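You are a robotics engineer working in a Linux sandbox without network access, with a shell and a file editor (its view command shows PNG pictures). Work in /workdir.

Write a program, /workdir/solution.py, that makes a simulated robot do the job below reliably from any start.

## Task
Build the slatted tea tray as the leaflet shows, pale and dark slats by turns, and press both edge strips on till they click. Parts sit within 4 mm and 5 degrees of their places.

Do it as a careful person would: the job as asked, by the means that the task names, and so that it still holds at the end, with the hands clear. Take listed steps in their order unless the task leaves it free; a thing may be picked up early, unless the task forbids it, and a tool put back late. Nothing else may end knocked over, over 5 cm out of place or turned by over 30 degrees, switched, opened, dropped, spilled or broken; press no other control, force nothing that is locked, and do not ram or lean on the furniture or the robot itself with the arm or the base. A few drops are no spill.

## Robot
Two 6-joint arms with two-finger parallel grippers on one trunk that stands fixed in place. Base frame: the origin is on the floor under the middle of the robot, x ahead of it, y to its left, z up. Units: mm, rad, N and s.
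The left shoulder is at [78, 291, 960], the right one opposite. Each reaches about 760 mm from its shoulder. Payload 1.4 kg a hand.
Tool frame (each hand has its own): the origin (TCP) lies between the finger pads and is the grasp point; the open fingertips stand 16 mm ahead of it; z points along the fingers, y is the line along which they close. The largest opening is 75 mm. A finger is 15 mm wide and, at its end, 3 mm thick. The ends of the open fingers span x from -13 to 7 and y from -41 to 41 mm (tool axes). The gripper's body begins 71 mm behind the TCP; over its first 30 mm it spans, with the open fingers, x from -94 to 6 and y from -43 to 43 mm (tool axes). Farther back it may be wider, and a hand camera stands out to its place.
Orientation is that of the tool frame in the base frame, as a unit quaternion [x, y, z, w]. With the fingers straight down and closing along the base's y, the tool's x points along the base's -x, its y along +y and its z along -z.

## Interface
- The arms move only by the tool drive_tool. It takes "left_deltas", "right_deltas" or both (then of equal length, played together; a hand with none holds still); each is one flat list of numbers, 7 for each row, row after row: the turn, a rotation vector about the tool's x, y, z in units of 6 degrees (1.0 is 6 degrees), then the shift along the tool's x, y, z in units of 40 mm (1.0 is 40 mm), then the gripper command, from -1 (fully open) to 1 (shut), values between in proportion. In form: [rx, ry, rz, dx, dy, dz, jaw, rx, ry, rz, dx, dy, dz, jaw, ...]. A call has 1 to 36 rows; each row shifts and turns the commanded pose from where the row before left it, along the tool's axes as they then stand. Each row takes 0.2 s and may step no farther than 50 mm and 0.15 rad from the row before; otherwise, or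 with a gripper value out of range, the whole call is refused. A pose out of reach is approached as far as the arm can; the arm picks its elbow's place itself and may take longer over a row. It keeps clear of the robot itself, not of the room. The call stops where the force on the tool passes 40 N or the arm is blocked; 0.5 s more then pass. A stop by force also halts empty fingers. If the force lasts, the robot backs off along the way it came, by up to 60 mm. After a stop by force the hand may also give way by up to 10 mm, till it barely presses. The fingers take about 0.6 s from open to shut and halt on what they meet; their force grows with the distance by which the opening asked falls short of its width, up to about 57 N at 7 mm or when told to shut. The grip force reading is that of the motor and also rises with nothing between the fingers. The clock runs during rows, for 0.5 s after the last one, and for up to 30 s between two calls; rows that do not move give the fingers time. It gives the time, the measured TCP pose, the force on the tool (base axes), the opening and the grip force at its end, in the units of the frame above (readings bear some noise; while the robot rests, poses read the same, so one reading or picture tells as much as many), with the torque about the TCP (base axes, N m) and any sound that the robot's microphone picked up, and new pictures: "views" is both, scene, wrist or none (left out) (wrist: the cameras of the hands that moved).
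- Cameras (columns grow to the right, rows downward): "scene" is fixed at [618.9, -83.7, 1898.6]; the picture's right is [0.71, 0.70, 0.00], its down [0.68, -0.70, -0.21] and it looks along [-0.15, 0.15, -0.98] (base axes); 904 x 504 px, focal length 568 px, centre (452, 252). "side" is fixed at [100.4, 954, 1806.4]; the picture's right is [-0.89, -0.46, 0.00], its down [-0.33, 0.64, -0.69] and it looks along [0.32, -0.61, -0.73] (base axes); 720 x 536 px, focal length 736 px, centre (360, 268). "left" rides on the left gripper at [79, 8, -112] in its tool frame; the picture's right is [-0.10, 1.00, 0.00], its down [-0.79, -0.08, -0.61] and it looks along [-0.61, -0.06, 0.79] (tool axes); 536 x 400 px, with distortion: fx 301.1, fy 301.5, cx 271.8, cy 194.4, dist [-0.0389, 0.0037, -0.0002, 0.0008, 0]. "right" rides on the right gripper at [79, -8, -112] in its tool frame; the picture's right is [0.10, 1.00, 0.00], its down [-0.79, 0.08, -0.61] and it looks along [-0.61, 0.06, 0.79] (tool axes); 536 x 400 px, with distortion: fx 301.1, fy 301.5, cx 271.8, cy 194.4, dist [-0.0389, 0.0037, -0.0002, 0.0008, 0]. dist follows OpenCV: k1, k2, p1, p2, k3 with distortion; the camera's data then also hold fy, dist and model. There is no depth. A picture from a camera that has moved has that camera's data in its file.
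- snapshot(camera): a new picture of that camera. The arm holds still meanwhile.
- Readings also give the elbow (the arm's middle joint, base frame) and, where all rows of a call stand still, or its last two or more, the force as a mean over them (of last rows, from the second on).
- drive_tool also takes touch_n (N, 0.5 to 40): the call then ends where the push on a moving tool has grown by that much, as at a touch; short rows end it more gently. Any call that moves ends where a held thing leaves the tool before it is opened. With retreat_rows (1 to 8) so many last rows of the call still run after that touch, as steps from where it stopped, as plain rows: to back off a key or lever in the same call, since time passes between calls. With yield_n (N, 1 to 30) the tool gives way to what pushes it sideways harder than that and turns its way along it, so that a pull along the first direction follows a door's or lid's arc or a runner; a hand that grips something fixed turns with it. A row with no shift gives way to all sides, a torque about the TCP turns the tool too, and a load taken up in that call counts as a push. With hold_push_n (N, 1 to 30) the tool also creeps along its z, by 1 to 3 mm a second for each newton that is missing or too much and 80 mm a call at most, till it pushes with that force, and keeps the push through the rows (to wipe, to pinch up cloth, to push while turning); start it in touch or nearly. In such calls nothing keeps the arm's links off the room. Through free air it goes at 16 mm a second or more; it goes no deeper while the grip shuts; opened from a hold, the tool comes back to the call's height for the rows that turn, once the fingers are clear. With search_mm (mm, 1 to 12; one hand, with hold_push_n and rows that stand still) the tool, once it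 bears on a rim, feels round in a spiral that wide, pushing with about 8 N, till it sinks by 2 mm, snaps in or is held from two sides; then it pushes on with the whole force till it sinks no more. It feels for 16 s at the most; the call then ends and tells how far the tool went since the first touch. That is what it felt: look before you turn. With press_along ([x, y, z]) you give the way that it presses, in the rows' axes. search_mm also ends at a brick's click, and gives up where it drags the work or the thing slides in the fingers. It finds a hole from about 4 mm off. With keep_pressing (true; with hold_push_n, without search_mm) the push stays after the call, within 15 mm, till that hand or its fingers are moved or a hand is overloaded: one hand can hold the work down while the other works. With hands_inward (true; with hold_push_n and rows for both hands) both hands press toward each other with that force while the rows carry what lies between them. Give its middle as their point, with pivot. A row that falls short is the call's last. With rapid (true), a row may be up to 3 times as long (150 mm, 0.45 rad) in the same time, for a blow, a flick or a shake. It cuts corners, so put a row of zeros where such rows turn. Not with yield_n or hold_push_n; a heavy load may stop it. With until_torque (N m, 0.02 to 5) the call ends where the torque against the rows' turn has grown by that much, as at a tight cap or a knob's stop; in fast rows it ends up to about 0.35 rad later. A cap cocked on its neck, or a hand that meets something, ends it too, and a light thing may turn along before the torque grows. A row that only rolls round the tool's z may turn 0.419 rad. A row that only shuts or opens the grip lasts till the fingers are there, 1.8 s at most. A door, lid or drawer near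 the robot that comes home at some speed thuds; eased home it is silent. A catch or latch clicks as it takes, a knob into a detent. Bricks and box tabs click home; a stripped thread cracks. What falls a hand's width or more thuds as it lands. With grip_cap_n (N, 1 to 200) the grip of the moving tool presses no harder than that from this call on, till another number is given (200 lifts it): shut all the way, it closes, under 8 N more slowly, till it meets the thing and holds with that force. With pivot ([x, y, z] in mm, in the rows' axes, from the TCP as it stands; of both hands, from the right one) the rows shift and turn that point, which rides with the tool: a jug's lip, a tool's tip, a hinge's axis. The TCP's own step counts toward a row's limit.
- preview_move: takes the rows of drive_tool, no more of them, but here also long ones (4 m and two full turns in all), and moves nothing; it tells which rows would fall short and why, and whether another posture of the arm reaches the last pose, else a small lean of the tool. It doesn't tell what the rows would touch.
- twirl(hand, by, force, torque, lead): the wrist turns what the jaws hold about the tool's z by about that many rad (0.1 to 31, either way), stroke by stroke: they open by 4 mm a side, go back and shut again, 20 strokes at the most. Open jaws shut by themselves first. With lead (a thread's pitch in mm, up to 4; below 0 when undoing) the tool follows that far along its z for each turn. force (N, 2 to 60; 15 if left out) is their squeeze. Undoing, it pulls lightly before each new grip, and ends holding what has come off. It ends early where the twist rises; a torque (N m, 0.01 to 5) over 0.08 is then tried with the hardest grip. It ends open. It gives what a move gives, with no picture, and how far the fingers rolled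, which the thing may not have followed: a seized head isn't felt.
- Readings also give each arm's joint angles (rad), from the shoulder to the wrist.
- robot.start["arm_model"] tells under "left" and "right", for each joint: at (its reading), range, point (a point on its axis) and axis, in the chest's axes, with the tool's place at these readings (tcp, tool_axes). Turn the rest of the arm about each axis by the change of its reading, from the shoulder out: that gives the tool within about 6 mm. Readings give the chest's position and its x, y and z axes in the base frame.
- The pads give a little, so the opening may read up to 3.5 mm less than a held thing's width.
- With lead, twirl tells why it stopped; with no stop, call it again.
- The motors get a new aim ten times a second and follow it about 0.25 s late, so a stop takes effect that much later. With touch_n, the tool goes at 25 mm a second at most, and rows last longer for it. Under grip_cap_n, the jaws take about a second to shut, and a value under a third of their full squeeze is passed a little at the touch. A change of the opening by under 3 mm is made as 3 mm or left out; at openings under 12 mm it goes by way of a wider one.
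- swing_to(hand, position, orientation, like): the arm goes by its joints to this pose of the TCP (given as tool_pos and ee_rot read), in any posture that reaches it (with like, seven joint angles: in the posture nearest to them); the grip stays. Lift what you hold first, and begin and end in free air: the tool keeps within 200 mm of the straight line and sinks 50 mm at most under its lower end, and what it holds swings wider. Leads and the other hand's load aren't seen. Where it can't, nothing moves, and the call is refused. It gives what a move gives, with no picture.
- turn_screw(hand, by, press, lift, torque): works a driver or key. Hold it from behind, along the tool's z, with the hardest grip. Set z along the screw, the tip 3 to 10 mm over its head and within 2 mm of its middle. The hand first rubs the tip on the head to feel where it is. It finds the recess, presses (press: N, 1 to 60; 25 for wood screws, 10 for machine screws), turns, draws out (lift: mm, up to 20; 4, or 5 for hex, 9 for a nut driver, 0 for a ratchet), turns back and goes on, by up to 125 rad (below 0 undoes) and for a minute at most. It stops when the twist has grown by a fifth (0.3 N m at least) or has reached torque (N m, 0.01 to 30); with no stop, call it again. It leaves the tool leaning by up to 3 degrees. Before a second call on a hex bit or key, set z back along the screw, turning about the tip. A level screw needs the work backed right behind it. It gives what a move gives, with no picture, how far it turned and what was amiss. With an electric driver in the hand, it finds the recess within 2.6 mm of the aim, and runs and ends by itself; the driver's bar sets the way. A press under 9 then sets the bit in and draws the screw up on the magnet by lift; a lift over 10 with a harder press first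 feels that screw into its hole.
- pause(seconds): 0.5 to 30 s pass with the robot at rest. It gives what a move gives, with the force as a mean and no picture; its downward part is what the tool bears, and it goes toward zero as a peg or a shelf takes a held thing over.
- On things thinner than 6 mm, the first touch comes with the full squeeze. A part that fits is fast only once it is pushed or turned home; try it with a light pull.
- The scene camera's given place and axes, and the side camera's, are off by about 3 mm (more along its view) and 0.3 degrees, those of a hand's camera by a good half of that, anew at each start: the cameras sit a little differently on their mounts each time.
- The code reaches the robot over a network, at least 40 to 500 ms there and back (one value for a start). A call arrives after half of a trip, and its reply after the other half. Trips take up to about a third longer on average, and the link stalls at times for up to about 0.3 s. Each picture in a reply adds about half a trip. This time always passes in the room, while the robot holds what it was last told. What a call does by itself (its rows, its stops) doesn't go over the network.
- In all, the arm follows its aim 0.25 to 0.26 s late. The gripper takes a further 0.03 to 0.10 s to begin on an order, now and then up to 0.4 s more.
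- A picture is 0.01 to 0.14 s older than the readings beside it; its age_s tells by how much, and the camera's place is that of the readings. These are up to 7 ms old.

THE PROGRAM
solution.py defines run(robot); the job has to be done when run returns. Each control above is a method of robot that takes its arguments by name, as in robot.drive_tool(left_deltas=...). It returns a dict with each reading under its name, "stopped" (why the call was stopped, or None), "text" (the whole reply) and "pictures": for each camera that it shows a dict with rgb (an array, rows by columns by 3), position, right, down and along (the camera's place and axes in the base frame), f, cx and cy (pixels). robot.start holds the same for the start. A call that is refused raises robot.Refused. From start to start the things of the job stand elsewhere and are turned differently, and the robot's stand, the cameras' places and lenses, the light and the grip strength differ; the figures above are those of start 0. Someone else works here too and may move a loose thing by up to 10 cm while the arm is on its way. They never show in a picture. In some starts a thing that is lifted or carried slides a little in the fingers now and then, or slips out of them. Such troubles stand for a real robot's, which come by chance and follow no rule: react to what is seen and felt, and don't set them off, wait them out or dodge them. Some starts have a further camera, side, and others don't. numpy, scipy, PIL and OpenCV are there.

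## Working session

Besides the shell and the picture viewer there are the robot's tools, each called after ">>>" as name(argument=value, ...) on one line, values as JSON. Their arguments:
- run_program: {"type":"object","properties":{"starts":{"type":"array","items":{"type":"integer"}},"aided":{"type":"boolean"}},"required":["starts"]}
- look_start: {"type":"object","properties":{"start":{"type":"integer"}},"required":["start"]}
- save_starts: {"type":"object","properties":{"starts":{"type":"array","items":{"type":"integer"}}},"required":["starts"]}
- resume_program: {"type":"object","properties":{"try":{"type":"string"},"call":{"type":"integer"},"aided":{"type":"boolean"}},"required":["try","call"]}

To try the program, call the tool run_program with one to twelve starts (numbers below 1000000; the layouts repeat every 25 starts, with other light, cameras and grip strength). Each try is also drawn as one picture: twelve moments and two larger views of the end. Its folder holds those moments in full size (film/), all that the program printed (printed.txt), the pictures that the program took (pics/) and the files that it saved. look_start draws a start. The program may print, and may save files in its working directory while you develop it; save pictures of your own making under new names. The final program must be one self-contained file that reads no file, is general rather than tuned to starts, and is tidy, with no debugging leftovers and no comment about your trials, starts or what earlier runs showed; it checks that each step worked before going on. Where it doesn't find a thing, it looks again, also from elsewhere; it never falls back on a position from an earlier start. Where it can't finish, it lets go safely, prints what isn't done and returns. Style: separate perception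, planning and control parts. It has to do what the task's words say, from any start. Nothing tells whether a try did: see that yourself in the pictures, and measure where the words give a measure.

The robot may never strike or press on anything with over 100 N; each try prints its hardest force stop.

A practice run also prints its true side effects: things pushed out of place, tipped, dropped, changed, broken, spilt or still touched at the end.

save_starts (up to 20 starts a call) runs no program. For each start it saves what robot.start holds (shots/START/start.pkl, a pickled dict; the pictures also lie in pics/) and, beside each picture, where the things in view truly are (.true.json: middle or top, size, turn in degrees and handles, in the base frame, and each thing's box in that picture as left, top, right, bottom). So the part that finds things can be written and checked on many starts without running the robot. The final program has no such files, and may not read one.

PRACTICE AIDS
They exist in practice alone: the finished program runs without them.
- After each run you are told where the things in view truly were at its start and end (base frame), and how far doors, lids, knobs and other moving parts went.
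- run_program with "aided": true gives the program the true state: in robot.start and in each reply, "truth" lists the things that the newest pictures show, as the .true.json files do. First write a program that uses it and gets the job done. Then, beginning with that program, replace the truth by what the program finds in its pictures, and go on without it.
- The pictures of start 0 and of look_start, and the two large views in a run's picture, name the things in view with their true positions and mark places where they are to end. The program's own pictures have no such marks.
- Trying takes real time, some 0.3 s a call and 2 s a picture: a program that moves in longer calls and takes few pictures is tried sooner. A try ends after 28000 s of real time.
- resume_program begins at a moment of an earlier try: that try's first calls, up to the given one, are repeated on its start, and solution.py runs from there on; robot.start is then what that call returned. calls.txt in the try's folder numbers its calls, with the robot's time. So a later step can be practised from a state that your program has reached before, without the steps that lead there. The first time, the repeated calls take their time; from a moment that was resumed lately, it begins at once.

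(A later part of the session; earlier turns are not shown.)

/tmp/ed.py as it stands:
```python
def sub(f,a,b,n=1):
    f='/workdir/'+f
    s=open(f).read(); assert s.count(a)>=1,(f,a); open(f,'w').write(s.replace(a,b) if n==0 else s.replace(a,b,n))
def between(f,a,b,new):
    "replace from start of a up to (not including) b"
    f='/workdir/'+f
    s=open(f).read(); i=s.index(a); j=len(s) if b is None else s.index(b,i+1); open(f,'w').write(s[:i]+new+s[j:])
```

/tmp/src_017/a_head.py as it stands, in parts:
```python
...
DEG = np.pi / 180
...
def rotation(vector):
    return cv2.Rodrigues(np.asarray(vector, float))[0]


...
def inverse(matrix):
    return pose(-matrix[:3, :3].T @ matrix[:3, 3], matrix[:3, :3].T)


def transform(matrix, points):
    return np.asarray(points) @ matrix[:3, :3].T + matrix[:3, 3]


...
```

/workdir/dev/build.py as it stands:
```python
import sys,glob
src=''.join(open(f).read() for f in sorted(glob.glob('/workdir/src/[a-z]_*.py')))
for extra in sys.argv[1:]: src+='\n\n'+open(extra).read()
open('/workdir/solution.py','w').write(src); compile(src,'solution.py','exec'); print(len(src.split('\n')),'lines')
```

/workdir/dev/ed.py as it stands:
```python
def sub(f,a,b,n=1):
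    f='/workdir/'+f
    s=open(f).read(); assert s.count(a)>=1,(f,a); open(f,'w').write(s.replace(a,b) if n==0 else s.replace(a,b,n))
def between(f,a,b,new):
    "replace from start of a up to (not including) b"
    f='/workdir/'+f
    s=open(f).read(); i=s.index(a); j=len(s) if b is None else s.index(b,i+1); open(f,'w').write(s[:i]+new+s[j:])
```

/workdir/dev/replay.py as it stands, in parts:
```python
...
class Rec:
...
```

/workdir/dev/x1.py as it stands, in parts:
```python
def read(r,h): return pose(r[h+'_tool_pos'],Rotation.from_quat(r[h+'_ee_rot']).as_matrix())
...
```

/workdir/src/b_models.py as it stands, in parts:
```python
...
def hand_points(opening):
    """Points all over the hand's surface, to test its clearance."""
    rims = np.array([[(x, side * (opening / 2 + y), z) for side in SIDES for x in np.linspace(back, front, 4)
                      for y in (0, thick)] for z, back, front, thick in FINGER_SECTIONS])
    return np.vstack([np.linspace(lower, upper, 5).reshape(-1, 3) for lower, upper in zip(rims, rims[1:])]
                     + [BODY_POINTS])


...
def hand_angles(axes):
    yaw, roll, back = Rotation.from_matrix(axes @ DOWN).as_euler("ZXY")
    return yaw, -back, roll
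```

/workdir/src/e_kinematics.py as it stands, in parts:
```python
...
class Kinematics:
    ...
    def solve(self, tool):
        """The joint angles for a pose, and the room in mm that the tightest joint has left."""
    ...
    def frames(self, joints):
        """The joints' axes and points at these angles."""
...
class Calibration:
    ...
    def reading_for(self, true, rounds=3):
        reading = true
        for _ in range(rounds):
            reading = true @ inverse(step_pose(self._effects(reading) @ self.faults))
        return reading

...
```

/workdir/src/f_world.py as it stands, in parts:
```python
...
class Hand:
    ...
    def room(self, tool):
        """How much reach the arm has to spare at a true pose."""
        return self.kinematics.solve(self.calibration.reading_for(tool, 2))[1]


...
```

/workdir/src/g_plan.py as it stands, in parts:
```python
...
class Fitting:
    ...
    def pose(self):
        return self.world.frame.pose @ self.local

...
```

```bash
cd /workdir && sed -n 503,506p runs/037_start52/trace.txt | cut -c1-200;  sed -n 523,545p runs/037_start52/trace.txt | cut -c1-200; grep -h "would meet" runs/*/trace.txt | cut -c1-250; sed -n 30,215p src/g_plan.py
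```

```text
 892.5 #509    SURVEY frame(430.9 61.7 740.3|90.6) seated edge strip(507.7 381.6 739.9|-0.8) edge strip(488.2 435.5 740.0|-0.1) seated seated seated seated seated seated dark slat(704.3 -173.0 740.0|5
 892.5 #509  carry_out dark slat(704.3 -173.0 740.0|58.4) right off58 p47 open42 ->(382.0 -140.0 740.0|-15.0) plNone c0.3/0.0
 901.9 #510   . r [ 671.4 -237.9  842.9] e [ 1.6 -5.5  0.1] [-0.5 -0.6 -0.8] F [-8.2 -0.5 -0.9] o41.6 
 901.9 #511   LOOK 94 ok r[ 0.4 -0.6  0.8][ 0.  -0.2  0.1] M100 fr42
 925.2 #524    . r [ 384.5 -136.8  846.3] e [-2.3  1.5  3.6] [-0.2 -0.4 -0.3] F [0.  0.1 0.8] o22.8 
 925.2 #525    LOOK 96 ok r[0.7 0.2 1. ][-0.1  0.1  0.1] grip[0.2 0.  0.4][-0.   0.8 -0. ] M- fr89
 928.6 #526    . r [ 388.5 -137.1  768. ] e [1.1 2.8 4.4] [-0.1 -0.4 -0. ] F [0.4 0.6 1.2] o22.8 
 929.6 #527    . r [ 387.4 -139.5  763.4] e [0.9 2.8 3.6] [-0.1 -0.6 -0. ] F [-0.5  0.9  1.6] o22.8 
 931.2 #528    . r [ 387.9 -139.7  754.4] e [1.5 2.5 5.1] [-0.1 -0.7 -0. ] F [-2.9 -0.1  3.9] o22.8 
 932.8 #529    . r [ 388.  -139.8  754.4] e [1.3 3.  5.2] [-0.2 -0.9  0.1] F [-0.1 -0.2  1.4] o34.0 
 934.9 #530    . r [ 385.3 -140.2  839.4] e [-1.6  2.1  1.1] [ 0.2 -0.6  0. ] F [ 0.9  0.9 -1. ] o34.0 
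 934.9 #531    LOOK 97 ok r[-0.3 -0.7  0.3][0.  0.  0.1] M100 fr90 da100*
 934.9 #531   survey
 942.8 #532    . r [ 176.8 -518.2  989.9] e [-0.9  2.1 -0.6] [-0.2 -0.9  0.1] F [-0.9  1.6 -1. ] o34.0 
 942.8 #533    SURVEY frame(430.7 61.9 740.3|90.5) seated edge strip(507.8 381.5 739.9|-0.9) edge strip(488.2 435.4 740.0|-0.2) seated seated seated seated seated seated dark slat(453.0 -137.9 740.0|0
 942.8 #533  carry_out dark slat(453.0 -137.9 740.0|0.2) right off7 p30 open42 ->(430.0 135.9 788.5|0.5) pl2 c0.0/0.2
 950.9 #534   . r [ 440.3 -138.5  849.2] e [-1.1  1.1  5.1] [ 0.3 -0.5  0.1] F [-1.9 -2.   1.7] o41.9 
 950.9 #535   LOOK 98 ok r[ 0.5 -0.   0.6][-0.1  0.1  0.1] M100 fr90
 953.9 #536   . r [ 443.4 -135.1  785.7] e [2.6 2.6 7.7] [ 0.4 -0.9  0. ] F [-0.1 -0.4  0.7] o41.9 
 953.9 #537   LOOK 99 ok r[ 0.2 -0.2 -0.1][ 0.1 -0.  -0. ] M100 fr78
 955.5 #538   . r [ 441.1 -136.5  778.9] e [2.7 3.6 7.1] [ 0.4 -1.1 -0. ] F [-0.5  0.8  0.6] o41.9 
 956.4 #539   . r [ 439.3 -137.5  776.5] e [1.6 2.8 5.5] [ 0.3 -1.  -0.1] F [-3.5 -1.2  3.6] o41.9 
 957.4 #540   . r [ 439.8 -137.5  777.3] e [0.9 3.6 5.3] [ 0.1 -1.  -0.1] F [-1.  -0.5  1. ] o41.9 
 958.8 #541   . r [ 441.1 -136.9  763.8] e [2.3 3.8 7.7] [ 0.2 -1.  -0. ] F [-0.7  1.3  1.8] o41.9 
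 959.7 #542   . r [ 440.9 -137.4  762.2] e [2.3 4.4 7.6] [ 0.1 -0.9  0.1] F [0.7 0.8 1.1] o41.9 
 961.1 #543   . r [ 440.4 -138.3  756.7] e [1.8 3.5 8.3] [ 0.  -0.8  0. ] F [-0.3  0.4  2.6] o41.9 
 961.1 #543   tool right [0. 0. 0.]
 734.2 #435    TEXT t: 734.2 | right_tool_pos: [322.5, -95.8, 825.5] | right_joint angles: [0.962, 0.227, 0.0, 2.438, 0.024, 2.409, 1.021] | right hand out of reach, approached as far as the arm can: row 4 (row 4: the arm would meet the robot's body;
 918.8 #519    TEXT t: 918.8 | right_tool_pos: [320.3, -122.0, 837.3] | right_joint angles: [0.827, 0.089, 0.0, 2.456, 0.134, 2.204, 0.874] | right hand out of reach, approached as far as the arm can: row 30 (row 30: the arm would meet the robot's bo
def shortfall(value, enough, least):
    """A cost that grows from 0 where there is enough to 1 at the least, and is infinite below."""
    return np.inf if value < least else max(0.0, (enough - value) / (enough - least)) ** 2


@dataclass(frozen=True)
class Grasp:
    """The fingers across a part, so far from its middle toward the hand's camera."""

    hand: Hand
    kind: Kind
    offset: float
    pitch: float

    @property
    def tool(self):
        """The tool's pose in the part's frame."""
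        height = self.kind.tips_z + 16 * np.cos(self.pitch) + 7 * np.sin(self.pitch)
        return pose((-self.offset - 12 * np.sin(self.pitch), 0, height), hand_axes(0, self.pitch))

    @property
    def cost(self):
        return ((self.pitch - 12 * DEG) / (22 * DEG)) ** 2 + 0.6 * (self.offset / self.kind.grip_range) ** 2


@dataclass
class Stance:
    """A grasp at one pose of a part, with the opening that fits there."""

    grasp: Grasp
    where: np.ndarray
    opening: float
    cost: float

    @property
    def tool(self):
        return self.where @ self.grasp.tool


def usual_grasps(world, kind):
    return [Grasp(hand, kind, share * kind.grip_range, pitch) for hand in world.hands
            for share in (-0.5, 0, 0.33, 0.66, 1) for pitch in np.arange(5 * DEG, kind.most_pitch + 0.01, 5 * DEG)]


def awkward_grasps(world, kind):
    """Grasps that will do to bring a part nearer: also by its end, and with the hand leaning far."""
    end = kind.grip_range if kind is PAN else min(kind.size[0] / 2 - 12, 90)
    return [Grasp(hand, kind, share * end, pitch * DEG) for hand in world.hands
            for share in (-1, -0.6, -0.3, 0, 0.3, 0.6, 0.8, 1) for pitch in (5, 15, 25, 32, 38, 43, 47)]


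def stance(world, part, grasp, where, gaps, least_room, rise=0.0):
    """The better of the two ways round to have this grasp on the part at a pose, or None."""
    options = []
    for turned in (where, where @ HALF_TURN):
        tool = turned @ grasp.tool
        if grasp.hand.kinematics.solve(tool)[1] < -25:
            continue
        room = grasp.hand.room(tool)
        room = min(room, grasp.hand.room(shifted(tool, rise * UP))) if rise and room >= least_room else room
        for gap in gaps if room >= least_room else ():
            opening = grasp.kind.grip_width + 2 * gap
            clear = clearance(world, tool, opening, [part])
            cost = 2 * shortfall(room, 22, least_room) + shortfall(clear, 5, 1) + 0.08 * (gaps[0] - gap)
            options.append(Stance(grasp, turned, opening, cost))
            if clear > 5:
                break
    return min((option for option in options if option.cost < np.inf), key=lambda option: option.cost, default=None)


def taking(world, part, grasp, where=None):
    return stance(world, part, grasp, part.pose if where is None else where, (9, 6, 4), 9)


def setting(world, part, grasp, where, rise=0.0):
    return stance(world, part, grasp, where, (4,), 8, rise)


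def place_pose(world, kind, place):
    return world.frame.pose @ kind.places[place]


def seating(world, part, grasp, place):
    rise = max(part.kind.entry_z, WALL_Z) + 5 - part.kind.places[place][2, 3]
    return setting(world, part, grasp, place_pose(world, part.kind, place), rise)


@dataclass
class Transfer:
    """One hand takes a part and sets it down: in a place of the frame, or on the table."""

    part: Part
    take: Stance
    leave: Stance
    place: int = None

    @property
    def cost(self):
        return self.take.cost + self.leave.cost + self.take.grasp.cost


def cheapest(options):
    return min(options, key=lambda option: option.cost, default=None)


def plan_direct(world, kind, places):
    """The easiest way to bring a loose part of this kind straight into one of these places."""
    parts, options = world.those(LOOSE, kind), []
    for grasp in usual_grasps(world, kind) if parts else ():
        takes = [(part, take) for part in parts for take in [taking(world, part, grasp)] if take]
        for place in places if takes else ():
            leave = seating(world, parts[0], grasp, place)
            options += [Transfer(part, take, leave, place) for part, take in takes if leave]
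    return cheapest(options)


def plan_move(world, part, where):
    """The easiest way to lay a part at a pose on the table."""
    takes = (taking(world, part, grasp) for grasp in usual_grasps(world, part.kind) + awkward_grasps(world, part.kind))
    pairs = [(take, setting(world, part, take.grasp, where)) for take in takes if take]
    return cheapest([Transfer(part, take, leave) for take, leave in pairs if leave])


def free_spots(world, part, margin, reserved=False):
    """Poses on the table where the part would lie this far from all else, and from reserved cells."""
    free = np.minimum(world.free_distance([part], reserved) - margin, distance_inside(world.table) - 12)
    spots = GRID[::6, ::6].reshape(-1, 2)
    spine = np.linspace(-0.5, 0.5, 13) * (part.kind.size[0] - part.kind.size[1])
    for yaw in np.arange(0, np.pi, 15 * DEG):
        line = spots[:, None] + np.outer(spine, (np.cos(yaw), np.sin(yaw)))
        for x, y in spots[free[cells_of(line)].min(axis=1) > part.kind.size[1] / 2]:
            yield flat_pose(x, y, TABLE_Z, yaw)


def plan_put_down(world, hand):
    """The nearest free spot where a hand can lay its load, as it holds it."""
    part = hand.load

    def effort(where):
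        radius, turn = np.linalg.norm(where[:2, 3] - hand.kinematics.base), wrap(yaw_of(where) - yaw_of(part.pose))
        return ((radius - 450) / 90) ** 2 + turn ** 2 + np.linalg.norm((where - part.pose)[:2, 3]) / 200

    for margin, room, clear in ((14, 12, 4), (6, 5, 0)):
        spots = [where @ turn for where in free_spots(world, part, margin) for turn in (np.eye(4), HALF_TURN)]
        for where in sorted(spots, key=effort)[:600]:
            tool = hand.laying(where)
            if hand.room(tool) > room and clearance(world, tool, part.kind.grip_width + 12) > clear:
                return where
    return None


def plan_relay(world, part, places, reserved=False):
    """A way to lay a part where a hand can take it on to one of the places."""
    takes = [take for grasp in awkward_grasps(world, part.kind) for take in [taking(world, part, grasp)] if take]
    takes = sorted(takes, key=lambda take: take.cost + 0.5 * take.grasp.cost)[:3]
    seats = [seating(world, part, grasp, place) for grasp in usual_grasps(world, part.kind) for place in places]
    best_by_pitch = {}
    for seat in sorted(filter(None, seats), key=lambda seat: seat.cost + seat.grasp.cost):
        best_by_pitch.setdefault(seat.grasp.pitch, seat)
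    seats = list(best_by_pitch.values())
    if not takes or not seats:
        return None

    def awkwardness(where):
        total = np.linalg.norm((where - part.pose)[:2, 3]) / 400
        for grasp in (takes[0].grasp, seats[0].grasp):
            out = where[:2, 3] - grasp.hand.kinematics.base
            total += ((np.linalg.norm(out) - 450) / 90) ** 2 + 0.3 * np.sin(yaw_of(where) - np.arctan2(*out[::-1])) ** 2
        return total

    options = []
    for where in sorted(free_spots(world, part, 22, reserved), key=awkwardness)[:400]:
        again = ((taking(world, part, seat.grasp, where), seat) for seat in seats)
        onward = min((Transfer(part, take, seat).cost for take, seat in again if take), default=None)
        for take in takes if onward is not None else ():
            leave = setting(world, part, take.grasp, where)
            if leave:
                options.append((leave.cost + onward + take.cost + 0.02 * len(options), Transfer(part, take, leave)))
                break
        if len(options) >= 20:
            break
    return min(options, key=lambda option: option[0])[1] if options else None


class Fitting:
    """The way of a held part into a place, told by how far its two bearing points lie from theirs.
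```

```bash
cd /workdir && cat > /tmp/tr.py <<'EOF'
exec(open('/workdir/dev/replay.py').read().split("if __name__")[0])
r=Rec('037_start52'); k=r.w.hands[1].kinematics
for q in ([0.962,0.227,2.438,0.024,2.409,1.021],[0.827,0.089,2.456,0.134,2.204,0.874]):
    ax,pts=k.frames(np.array(q)); print(pts)
print(k.wrist,k.rest,k.points)
# wrist positions over all looks
W=[]
for d in sorted(glob.glob('/workdir/runs/03[2357]_*')):
    r=Rec(os.path.basename(d))
    for st,_,_ in r.looks:
        for h,hd in zip(r.w.hands,st['hands']):
            k=h.kinematics; w=transform(hd[3]@inverse(k.rest),k.wrist); W.append(w*(1,h.side,1))
W=np.array(W); m=(W[:,0]<260)&(W[:,1]<230)
print(len(W),m.sum()); o=np.argsort(W[m][:,0])[:25]; print(W[m][o])
EOF
python3 /tmp/tr.py
```

```text
[[  59.8 -299.9  919. ]
 [  71.2 -283.5  959.9]
 [ 105.2 -234.7 1217.1]
 [ 200.   -98.9 1026.9]
 [ 238.7  -43.1  977.7]
 [ 245.9  -78.9  939.2]]
[[  59.8 -299.9  919. ]
 [  73.3 -285.2  959.9]
 [  89.2 -267.9 1222.8]
 [ 216.  -130.1 1053.9]
 [ 262.3  -79.8 1005.3]
 [ 262.4 -110.6  962.2]]
[ 313.  -453.4 1139.8] [[  -1.     0.    -0.   268.5]
 [   0.     1.    -0.  -455.3]
 [   0.    -0.    -1.   973.7]
 [   0.     0.     0.     1. ]] [[  59.8 -299.9  919. ]
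 [  76.9 -310.2  959.9]
 [  97.2 -322.5 1222.8]
 [ 312.7 -453.2 1213.8]
 [ 346.8 -473.8 1140. ]
 [ 312.9 -453.8 1104.5]]
6426 333
[[ 169.4  141.3 1107.4]
 [ 169.4  141.3 1107.4]
 [ 169.5  141.3 1107.5]
 [ 169.6  141.2 1107.6]
 [ 169.7  141.2 1107.8]
 [ 175.4  174.7 1107.7]
 [ 175.4  174.7 1107.7]
 [ 175.5  174.7 1107.9]
 [ 175.5  174.7 1107.8]
 [ 175.6  174.7 1107.9]
 [ 179.4  205.3 1102.1]
 [ 179.4  205.3 1102.1]
 [ 179.4  205.3 1102.1]
 [ 179.4  205.3 1102.1]
 [ 179.5  205.3 1102.4]
 [ 179.5  205.3 1102.3]
 [ 179.5  205.2 1102.5]
 [ 179.6  205.3 1102.4]
 [ 182.5  204.4 1099.7]
 [ 182.5  204.4 1099.7]
 [ 182.5  204.4 1099.7]
 [ 182.5  204.4 1099.7]
 [ 182.6  204.3 1099.9]
 [ 182.6  204.1 1100. ]
 [ 182.6  204.2 1100. ]]
```

```bash
cd /workdir && cat > /tmp/tr.py <<'EOF'
exec(open('/workdir/dev/replay.py').read().split("if __name__")[0])
r=Rec('037_start52'); h=r.w.hands[1]; k=h.kinematics
for q in ([0.962,0.227,2.438,0.024,2.409,1.021],[0.827,0.089,2.456,0.134,2.204,0.874]):
    move=np.eye(4)
    for axis,point,angle in zip(k.axes,k.points,np.array(q)-k.at):
        turn=rotation(angle*axis); move=move@pose(point-turn@point,turn)
    T=move@k.rest; print(T[:3,3],np.array(hand_angles(T[:3,:3]))/DEG,(T@h.mount)[:3,3], transform(T,hand_points(0))[:,0].min())
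W=[]
for d in sorted(glob.glob('/workdir/runs/03[2357]_*')):
    r=Rec(os.path.basename(d))
    for st,_,_ in r.looks:
        for h,hd in zip(r.w.hands,st['hands']):
            W.append(np.r_[(hd[3]@h.mount)[:3,3]*(1,h.side,1),hd[3][:3,3]*(1,h.side,1)])
W=np.unique(np.round(np.array(W)/4)*4,axis=0); m=(W[:,0]<260)&(W[:,1]<230)
print(len(W),m.sum()); o=np.argsort(W[m][:,0])[:40]; print(W[m][o])
EOF
python3 /tmp/tr.py
```

```text
[322.2 -95.7 825.3] [-14.4  53.    1.3] [187.1 -69.3 830.2] 156.1211800470386
[ 320.2 -122.   837.3] [-11.5  43.8   0.1] [ 186.4 -103.   864.2] 153.61914197699645
3827 100
[[ 136.  204.  996.  192.   92.  944.]
 [ 136.  204.  996.  196.   92.  944.]
 [ 152.  212.  996.  216.  104.  936.]
 [ 152.  212.  996.  216.  108.  936.]
 [ 152.  220.  996.  204.  112.  928.]
 [ 172.  204.  996.  232.   88.  944.]
 [ 188.   72.  860.  324.   96.  844.]
 [ 188.  212.  996.  252.  108.  932.]
 [ 188.  216.  992.  240.  108.  928.]
 [ 188.  220.  992.  240.  108.  928.]
 [ 192.   72.  860.  328.   96.  844.]
 [ 192.  216.  992.  244.  108.  928.]
 [ 196.   64.  864.  320.  124.  844.]
 [ 196.   68.  856.  316.  128.  840.]
 [ 196.   72.  864.  332.   96.  848.]
 [ 196.   84.  860.  332.   72.  836.]
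 [ 196.   96.  860.  332.  120.  844.]
 [ 200. -204.  876.  336. -216.  860.]
 [ 200.   96.  864.  336.  120.  848.]
 [ 208.   76.  860.  340.  100.  836.]
 [ 208.   92. 1000.  268.  -20.  948.]
 [ 208.  108.  892.  328.  136.  836.]
 [ 208.  196.  996.  268.   84.  936.]
 [ 212. -212.  868.  348. -220.  856.]
 [ 212.   76.  868.  344.  100.  844.]
 [ 212.  108.  900.  332.  140.  844.]
 [ 212.  132. 1000.  272.   20.  948.]
 [ 212.  168.  996.  272.   56.  944.]
 [ 212.  168.  996.  272.   56.  948.]
 [ 212.  172. 1000.  280.   64.  940.]
 [ 212.  204.  996.  276.   92.  944.]
 [ 216.  136.  996.  280.   28.  940.]
 [ 220. -184.  868.  348. -228.  856.]
 [ 220. -180.  880.  348. -224.  864.]
 [ 220.   64.  868.  356.   96.  852.]
 [ 220.   72.  856.  352.  104.  848.]
 [ 220.  112.  884.  332.  168.  828.]
 [ 220.  136.  996.  276.   24.  936.]
 [ 220.  168.  996.  280.   60.  936.]
 [ 220.  224.  996.  280.  120.  924.]]
```

```bash
cd /workdir && python3 - <<'EOF'
import sys; sys.path.insert(0,'/workdir/dev')
from ed import *
sub('src/f_world.py','''        """How much reach the arm has to spare at a true pose."""
        return self.kinematics.solve(self.calibration.reading_for(tool, 2))[1]
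''','''        """How much the arm has to spare at a true pose: in reach, and between its camera and the trunk."""
        reading = self.calibration.reading_for(tool, 2)
        from_trunk = np.max(np.abs((reading @ self.mount)[:2, 3]) - TRUNK_REACH)
        return min(self.kinematics.solve(reading)[1], from_trunk)
''')
EOF
grep -n "CLEAR_Z\b.*=\|HIGH_Z.*=\|^TIP\|^TABLE_Z" src/*.py | head; sed -n 125,150p src/b_models.py; cat dev/dry.py | head -70
```

```text
src/b_models.py:12:TABLE_Z = 740.0
src/b_models.py:116:TIP = np.array([0.0, 0.0, 16.0])
src/g_plan.py:8:CLEAR_Z = TABLE_Z + PEG_Z + 16      # over the kit's parts
src/g_plan.py:9:HIGH_Z = TABLE_Z + 195              # over other things on the table


FINGERS = {side: finger_shape(side, 1.2) for side in SIDES}
PALM = Shape([box((-95, 8), both_ways(44), (-105, -62), OTHER), box((-78, -10), both_ways(34), (-200, -105), OTHER)])
CAMERA_MOUNT = Shape([box((62, 108), both_ways(24), (-146, -103), OTHER),
                      box((-10, 80), both_ways(14), (-160, -128), OTHER)])


BODY_POINTS = np.array([*itertools.product(np.linspace(-94, 8, 6), np.linspace(-43, 43, 5), (-71, -101)),
                        *((x, y, z) for x, z in ((68, -120), (90, -104), (108, -127)) for y in (-20, 0, 20))])


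@functools.lru_cache(None)
def hand_points(opening):
    """Points all over the hand's surface, to test its clearance."""
    rims = np.array([[(x, side * (opening / 2 + y), z) for side in SIDES for x in np.linspace(back, front, 4)
                      for y in (0, thick)] for z, back, front, thick in FINGER_SECTIONS])
    return np.vstack([np.linspace(lower, upper, 5).reshape(-1, 3) for lower, upper in zip(rims, rims[1:])]
                     + [BODY_POINTS])


DOWN = np.diag([-1.0, 1.0, -1.0])


def hand_axes(yaw, pitch=0.0, roll=0.0):
    """Fingers down and closing across the yaw; the pitch leans them along it, the roll to its left."""
exec(open('/workdir/dev/replay.py').read().split("if __name__")[0])
import os
_p=lambda *a:None
sys.path.insert(0,'/workdir/dev'); from lay import things
from multiprocessing import Pool
NAME={'frame':'tea tray frame','bearer':'notched bearer'}
def world_for(s):
    if s<12:
        r=Rec('018_start%d/'%s if 0 else '018_start%d'%s); r.dir='/workdir/runs/018_start%d'%s
        st,_,end=pickle.load(open(r.dir+'/looks.pkl','rb')); job=Job(type('R',(),{'start':st})); load_world(job.world,end); job.world.table=np.pad(job.world.table[1:-1,1:-1],1); return job
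    st=pickle.load(open('/workdir/shots/%d/start.pkl'%s,'rb')); job=Job(type('R',(),{'start':st})); w=job.world
    w.survey([w.fixed_view(c,st['pictures'][c]) for c in w.cameras])
    T=things(s); got=[]
    for p in w.parts:
        for t in T:
            c=np.array(t['centre'][:2])
            if t['name']==NAME.get(p.kind.name,p.kind.name) and all(np.linalg.norm(c-g)>8 for g in got):
                got.append(c); p.put(LOOSE,flat_pose(*c,740,t.get('yaw',0)*DEG),lying(1,1)); break
    pan=w.parts[1].pose; edge=GRID[...,1][w.table].min()
    w.table=(GRID[...,0]>(340 if s==20 else 295))&(GRID[...,1]>edge)
    w.foreign&=((GRID[...,0]>w.frame.pose[0,3]+115)&(GRID[...,1]>w.frame.pose[1,3]-190))|(GRID[...,1]>pan[1,3]+90)
    w.foreign|=(GRID[...,1]>pan[1,3]+110)
    return job
def dry(s):
    job=world_for(s); w=job.world; k=job.worker; log=[]; t0=time.time(); ims=[]
    def draw():
        im=np.full(GRID.shape[:2]+(3,),60,np.uint8); im[w.table]=(200,200,200); im[w.foreign]=(150,100,100)
        for p in w.those(LOOSE): im[p.footprint()]=COLOURS[p.kind.material][::-1]
        im=im[:200,90:470][::-1,::-1].copy(); cv2.putText(im,'%d'%s,(3,14),0,0.5,(0,255,255)); ims.append(im)
    def carry(t):
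        g=t.take.grasp; n=t.part.kind.name; n={'edge strip':'S','drip pan':'PAN','bearer':'B','pale slat':'p','dark slat':'d'}[n]
        r=min(g.hand.room(t.take.tool),g.hand.room(t.leave.tool))
        log.append('%s%s%s'%(n,'>(%d,%d|%d)'%(*t.leave.where[:2,3],yaw_of(t.leave.where)/DEG) if t.place is None else t.place,'' if r>20 and g.pitch<26*DEG else '[p%d r%d]'%(g.pitch/DEG+.1,r)))
        if t.place is None: t.part.put(LOOSE,t.leave.where,lying(1,1))
        else: t.part.put(SEATED,t.leave.where,lying(1,1),w.frame.node); t.part.place=t.place; t.part.confirmed=True
    def pull(goal):
        if plan_pull(w,goal) is None: raise Mishap('no pull')
        log.append('PULL(%d,%d)'%tuple(goal[:2,3])); w.frame.put(LOOSE,shifted(goal,(4,0,0)),lying(1,1)); draw()
    def hook(p):
        push=plan_hook(w,p)
        if push is None: raise Mishap('no hook')
        log.append('hook:%s%.1f'%(p.kind.name[:6],push.cost)); p.put(LOOSE,shifted(p.pose,push.shift*0.85),lying(1,1))
    def press(p): p.clicked=True
    k.carry_out,k.pull_frame,k.hook,k.press_strip=carry,pull,hook,press
    draw(); log.append('F(%d,%d)'%tuple(w.frame.pose[:2,3]))
    try:
        for _ in range(40):
            if not job.step(): break
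    except Mishap as e: log.append('!!'+str(e))
    return '%d: %s (%.0fs)'%(s,' '.join(log),time.time()-t0),ims[int(os.environ.get('IM',-1))]
S=[int(a) for a in sys.argv[1:]] or range(25)
with Pool(4) as P: R=P.map(dry,S,1)
for l,_ in R: print(l)
ims=[i for _,i in R]; ims+=[ims[0]*0]*(-len(ims)%5)
cv2.imwrite('/tmp/lay.png',np.vstack([np.hstack(ims[k:k+5]) for k in range(0,len(ims),5)]))
```

```bash
cd /workdir && python3 - <<'EOF'
import sys; sys.path.insert(0,'/workdir/dev')
from ed import *
sub('src/b_models.py','''TIP = np.array([0.0, 0.0, 16.0])
''','''TIP = np.array([0.0, 0.0, 16.0])
TRUNK_REACH = (190.0, 230.0)        # a hand's camera meets the trunk within this x and y
''')
EOF
OMP_NUM_THREADS=1 timeout 570 python3 dev/dry.py | cut -c1-330
```

```text
0: F(543,104) S>(346,580|90) PAN0 S>(508,382|0) PULL(419,104) B0 B1 p3 p2 p1[p30 r16] p>(400,-104|-15) p0 d2 hook:dark s1.1 d1 d>(400,-104|14)[p47 r16] d0 S0 S1 (14s)
1: F(568,10) S>(316,10|-90) S>(364,10|-90) PULL(496,10) PAN0 S>(508,292|0) S>(508,346|0) PULL(420,10) B0 B1 p0 p1 p2 p3 d1 hook:dark s0.3 d0 hook:dark s2.0 hook:dark s0.4 d2 S1 S0 (24s)
2: F(575,83) S>(318,83|-90) S>(366,83|-90) PULL(499,83) PAN0 S>(508,382|0) S>(490,436|0) PULL(419,83) B0 B1 p0 p1 p2 p>(400,-122|-15) p3 d0 d1[p30 r9] hook:dark s3.0 d>(418,-122|0)[p47 r17] d2 S0 S1 (24s)
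3: F(587,96) PAN0[p30 r26] S>(490,418|14) S>(472,472|14) PULL(419,106) B0 B1 p0 p3 p2 p1[p30 r20] d2 hook:dark s0.4 d1 hook:dark s2.7 d>(400,-86|0)[p47 r12] d0 S0 S1 (15s)
4: F(575,135) S>(318,135|-90) S>(366,135|-90) PULL(499,130) PAN0 S>(472,436|14) S>(454,490|14) PULL(419,130) B0 B1 p0 p1 p2[p30 r13] p>(400,-68|0) p3 d0 hook:dark s0.8 d1[p30 r19] hook:dark s3.3 d>(400,-68|0)[p47 r17] d2 S0 S1 (28s)
5: F(573,136) PAN0[p30 r22] S>(490,436|0) S>(472,490|0) PULL(421,126) B0 B1 p0 p1[p15 r19] p2[p30 r22] p>(400,-68|0) p3 d0 d>(400,-68|0)[p43 r10] d1 hook:dark s2.3 hook:dark s0.4 d>(400,-68|0) d2 S0 S1 (17s)
6: F(582,36) S>(318,36|-90) S>(366,36|-90) PULL(502,36) PAN0 S>(508,328|0) S>(508,382|0) PULL(418,36) B0 B1 p0 p1 p2 p3[p30 r19] d0 hook:dark s0.2 d1 hook:dark s3.0 hook:dark s2.1 d2[p30 r19] S1 S0 (25s)
7: F(546,-59) S>(316,-59|-90) S>(364,-59|90) PULL(498,-59) PAN0[p35 r28] S>(454,220|0) S>(454,274|0) PULL(418,-59) B0 B1 p1 p2 p3 p0 d2 hook:dark s0.3 d1 hook:dark s1.3 hook:dark s0.3 d0 S0 S1[p30 r23] (27s)
8: F(567,31) S>(526,-356|0) PULL(495,31) PAN0 S>(508,364|0) PULL(419,36) B0 B1 p0 p1 p2 p3[p30 r18] d0 hook:dark s0.1 d1 d>(364,-194|-45)[p38 r23] d2 S1 S0 (15s)
9: F(588,25) S>(322,25|-90) S>(370,25|-90) PULL(504,25) PAN0 S>(508,346|0) S>(490,400|0) PULL(420,25) B0 B1 p2 p3 p1 p0[p30 r17] d1 hook:dark s0.2 d2 hook:dark s2.5 hook:dark s1.2 d0 S0 S1 (27s)
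10: F(547,28) S>(364,526|90) S>(580,-356|0) PULL(419,28) PAN0 B0 B1 p2 p3 p1 p0[p30 r14] d1 hook:dark s0.2 d2 hook:dark s0.9 d0[p25 r17] S0 S1 (15s)
11: F(557,57) S>(364,544|90) PAN0[p30 r29] S>(508,346|0) PULL(421,57) B0 B1 p2 p3 p0 p1 d2 hook:dark s0.3 d1 hook:dark s0.7 d0[p30 r22] S0 S1 (16s)
12: F(566,27) S>(322,27|-90) S>(370,27|-90) PULL(502,27) PAN0 S>(508,346|0) S>(490,400|0) PULL(422,27) B0 B1 p2 p3 p1 p0[p30 r20] d2 hook:dark s0.3 d1 hook:dark s1.2 d0 S0 S1 (29s)
13: F(564,-10) S>(322,-10|-90) S>(370,-10|-90) PULL(504,-10) PAN0 S>(508,292|0) S>(508,346|0) PULL(420,-10) B0 B1 p1 p2 p3 p0 d1 hook:dark s0.1 d2 hook:dark s2.8 hook:dark s2.0 d0[p30 r19] S0 S1 (25s)
14: F(582,18) S>(322,18|-90) S>(370,18|-90) PULL(502,18) PAN0 S>(508,346|0) S>(490,400|0) PULL(422,18) B0 B1 p0 p1 p2 p3[p30 r24] d1 hook:dark s0.3 d0 d>(400,238|14)[p47 r13] d2 S1 S0 (27s)
15: F(543,47) PAN0[p30 r28] S>(508,328|0) S>(508,382|0) PULL(419,47) B0 B1 p2 p3 p1 p>(382,-158|-15) p0 d1 hook:dark s0.2 d2 d>(382,-158|-15)[p43 r28] d0 S0 S1 (17s)
16: F(554,51) PAN0[p35 r26] S>(508,328|0) S>(508,382|0) PULL(422,51) B0 B1 p2 p3 p1 p>(382,-158|-15) p0 d2 hook:dark s1.9 d1 d>(364,-194|-45)[p47 r14] d0[p25 r19] S0 S1 (18s)
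17: F(569,-87) S>(322,-87|-90) S>(370,-87|-90) PULL(505,-47) PAN0[p30 r26] S>(472,238|0) S>(472,292|0) PULL(421,-52) B0 B1 p1 p2 p3 p0 d0[p15 r13] hook:dark s0.2 d1 hook:dark s3.2 d>(508,-338|0)[p47 r23] d2 S0 S1 (26s)
18: F(543,148) PAN0 S>(472,472|14) S>(454,526|14) PULL(419,128) B0 B1 p0 p3 p2 p>(400,-68|0) p1 d2 hook:dark s1.0 d1[p30 r23] hook:dark s1.4 hook:dark s0.3 d0[p30 r18] S0 S1 (21s)
19: F(586,83) S>(322,83|-90) S>(370,83|-90) PULL(502,83) PAN0 S>(508,382|0) S>(490,436|0) PULL(422,83) B0 B1 p3 p2 p1[p30 r28] p>(400,-122|-15) p0 d2 hook:dark s0.3 d1 d>(400,-122|0)[p47 r26] d0 S0 S1 (28s)
20: F(643,108) S>(366,108|-90) S>(414,108|-90) PULL(547,98) PAN0 S>(508,382|0) S>(508,436|0) PULL(443,98) B0 B1 p3 p2 p1[p30 r15] p>(436,-104|-15) p0 d2 hook:dark s1.3 d1 hook:dark s2.4 hook:dark s0.4 d>(436,-104|-15) d0 S0 S1 (28s)
21: F(551,47) PAN0[p30 r29] S>(508,328|0) S>(508,382|0) PULL(419,47) B0 B1 p2 p3 p1 p>(382,-158|-15) p0 d1 hook:dark s0.4 d2 hook:dark s2.1 hook:dark s0.4 d0 S0 S1 (18s)
22: F(572,61) S>(322,61|-90) S>(370,61|-90) PULL(504,61) PAN0 S>(508,346|0) S>(490,400|0) PULL(420,56) B0 B1 p2 p3 p1 p>(382,-140|0) p0[p20 r19] d2 d>(400,-140|0)[p32 r11] d1 hook:dark s6.8 hook:dark s1.7 hook:dark s0.4 d0[p30 r24] S0 S1 (23s)
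23: F(568,89) S>(322,89|-90) S>(370,89|-90) PULL(504,89) PAN0 S>(508,382|0) S>(490,436|0) PULL(420,89) B0 B1 p3 p2 p1[p30 r24] p>(400,-104|0) p0 d2 hook:dark s0.5 d1 d>(418,-104|0)[p47 r18] d0 S0 S1 (22s)
24: F(550,100) PAN0 S>(490,418|14) S>(472,472|14) PULL(422,100) B0 B1 p3 p2 p1[p30 r21] p>(400,-104|-15) p0 d2 d1[p30 r18] hook:dark s2.7 hook:dark s2.0 d0[p30 r21] S0 S1 (9s)
```

```bash
cd /workdir && for f in runs/0{19,2[0-9],3[0-9]}_*/trace.txt; do grep -B1 "MISHAP.*slipped" $f | tr '\n' ' ' | sed 's/--/\n/g' | sed -E 's/.*TEXT t: ([0-9.]+).*tool_pos: (\[[^]]*\]).*stopped in (row [0-9]+).*MISHAP (.*)/\1 \2 \3 \4/' | cut -c1-140 | sed "s|^|$(echo $f | cut -d/ -f2) |"; echo; done | grep slipped
```

```text
032_start39 125.3 [408.2, 41.8, 837.9] row 8 left arm: the edge strip slipped out 
032_start39 164.7 [409.7, 45.9, 833.3] row 7 left arm: the edge strip slipped out 
032_start41 682.5 [675.0, -350.6, 822.1] row 7 right arm: the dark slat slipped out 
032_start44 854.6 [554.0, -150.7, 835.3] row 15 right arm: the dark slat slipped out 
033_start28 136.7 [429.0, 101.7, 840.9] row 8 left arm: the edge strip slipped out 
033_start43 179.5 [339.1, 113.8, 838.5] row 8 left arm: the edge strip slipped out 
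035_start37 1066.6 [470.9, 397.9, 831.8] row 7 left arm: the edge strip slipped out 
035_start49 879.2 [324.0, 585.2, 839.1] row 7 left arm: the edge strip slipped out 
037_start42 850.3 [546.5, -454.3, 837.0] row 7 right arm: the edge strip slipped out 
037_start52 120.4 [424.7, 65.5, 834.7] row 8 left arm: the edge strip slipped out 
037_start52 1089.2 [477.2, 430.9, 826.5] row 6 left arm: the edge strip slipped out 
037_start57 346.0 [518.6, 172.0, 830.0] row 7 left arm: the bearer slipped out 
```

```bash
cd /workdir && python3 dev/build.py && python3 dev/lint.py; sed -n 1,40p solution.py; grep -n "#" solution.py | grep -v "# =====" | cut -c1-150; grep -n -i "open(\|pickle\|imwrite\|truth\|start [0-9]\|print(" solution.py | cut -c1-140
```

```text
2309 lines
unused ['_', '__len__', 'run']
undefined []
long []
"""Builds the slatted tea tray with two arms.

Parts of this file: geometry, the kit's and the robot's models, perception, planning, control
and the job itself. Lengths are in mm and poses are 4 x 4 matrices in the base frame.
"""
import functools
import itertools
from dataclasses import dataclass

import cv2
import numpy as np
from scipy.spatial import ConvexHull
from scipy.spatial.transform import Rotation

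# ======================================================================================
# Geometry
# ======================================================================================

DEG = np.pi / 180
UP = np.array([0.0, 0.0, 1.0])


def rotation(vector):
    return cv2.Rodrigues(np.asarray(vector, float))[0]


def rotation_vector(matrix):
    return Rotation.from_matrix(matrix).as_rotvec()


def pose(position=(0, 0, 0), axes=None):
    matrix = np.eye(4)
    matrix[:3, 3] = position
    if axes is not None:
        matrix[:3, :3] = axes
    return matrix


def flat_pose(x, y, z, yaw=0.0):
    return pose((x, y, z), rotation((0, 0, yaw)))
16:# Geometry
166:# Models of the kit. A part's origin is the middle of its underside, x runs along it.
237:    grip_range: float = 0.0     # how far from the middle it may be held
238:    tips_z: float = 0.5         # of the fingertips over its underside
240:    bearing: float = 0.0        # from its middle to the two points that have to find their way in
241:    entry_z: float = WALL_Z     # of its underside in the frame, where these may catch
242:    end_room: float = 2.4       # how far it may be shifted lengthwise to let one end in first
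243:    rest_z: float = 0.0         # over its place, where it lies when let go
244:    leeway: float = 3.7         # how much higher it may seem, and still be in
275:# Models of the hand, in the tool frame
279:TRUNK_REACH = (190.0, 230.0)        # a hand's camera meets the trunk within this x and y
323:# Perception: fitting the models' edges to pictures
640:# Perception: finding parts, and free room, in a picture of the whole table
774:# Planning: an arm's kinematics, and how far its hand truly lies from its readings
913:# Perception: what is known of the parts and the hands
935:        self.place = None           # its number among the kind's places, once it is seated
936:        self.match = None           # the share of its edges found in the last look, if it was in view
937:        self.maybe_unmoved = False  # it is lost, but no picture has shown it gone
938:        self.confirmed = False      # it was seen in its place after it was let go
1212:# Planning: grasps, free spots and pushes
1216:CLEAR_Z = TABLE_Z + PEG_Z + 16      # over the kit's parts
1217:HIGH_Z = TABLE_Z + 195              # over other things on the table
1218:NEAREST_X = 418.0                   # to which the frame's middle is drawn
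1638:# Control: moving one arm
1667:    LEAST_ROOM, CALM_ROOM = 2.5, 7.0    # of reach; a nearly straight arm sways
1841:# Control: the hands' skills
2185:        # The soft arm pushes outward as well as down, so the command is drawn in as it sinks.
2202:# The job
2207:    NEAR_ENOUGH, NEAR_FOR_STRIP, NEAR_FOR_PAN = 445, 480, 505       # of the frame's middle, ahead of the robot
950:    def footprint(self, where=None):
1066:                taken |= part.footprint()
1068:            taken |= grown(part.footprint(), 60)
1508:    gaps = [(distance_inside(~part.footprint()), wanted.get(part.kind, 8), 3 if part.kind is STRIP else 1)
1943:                print(f"Setback: {mishap}")
1999:            self.world.foreign |= part.footprint(where)
2230:        strips = [strip for strip in strips if (strip.footprint() & grown(way, 16)).any()]
2290:                print(f"Setback: {mishap}")
2295:                print(f"Stopping: {impasse}")
2304:        print("Not done: " + "; ".join(undone) if undone else "The tray is built.")
```

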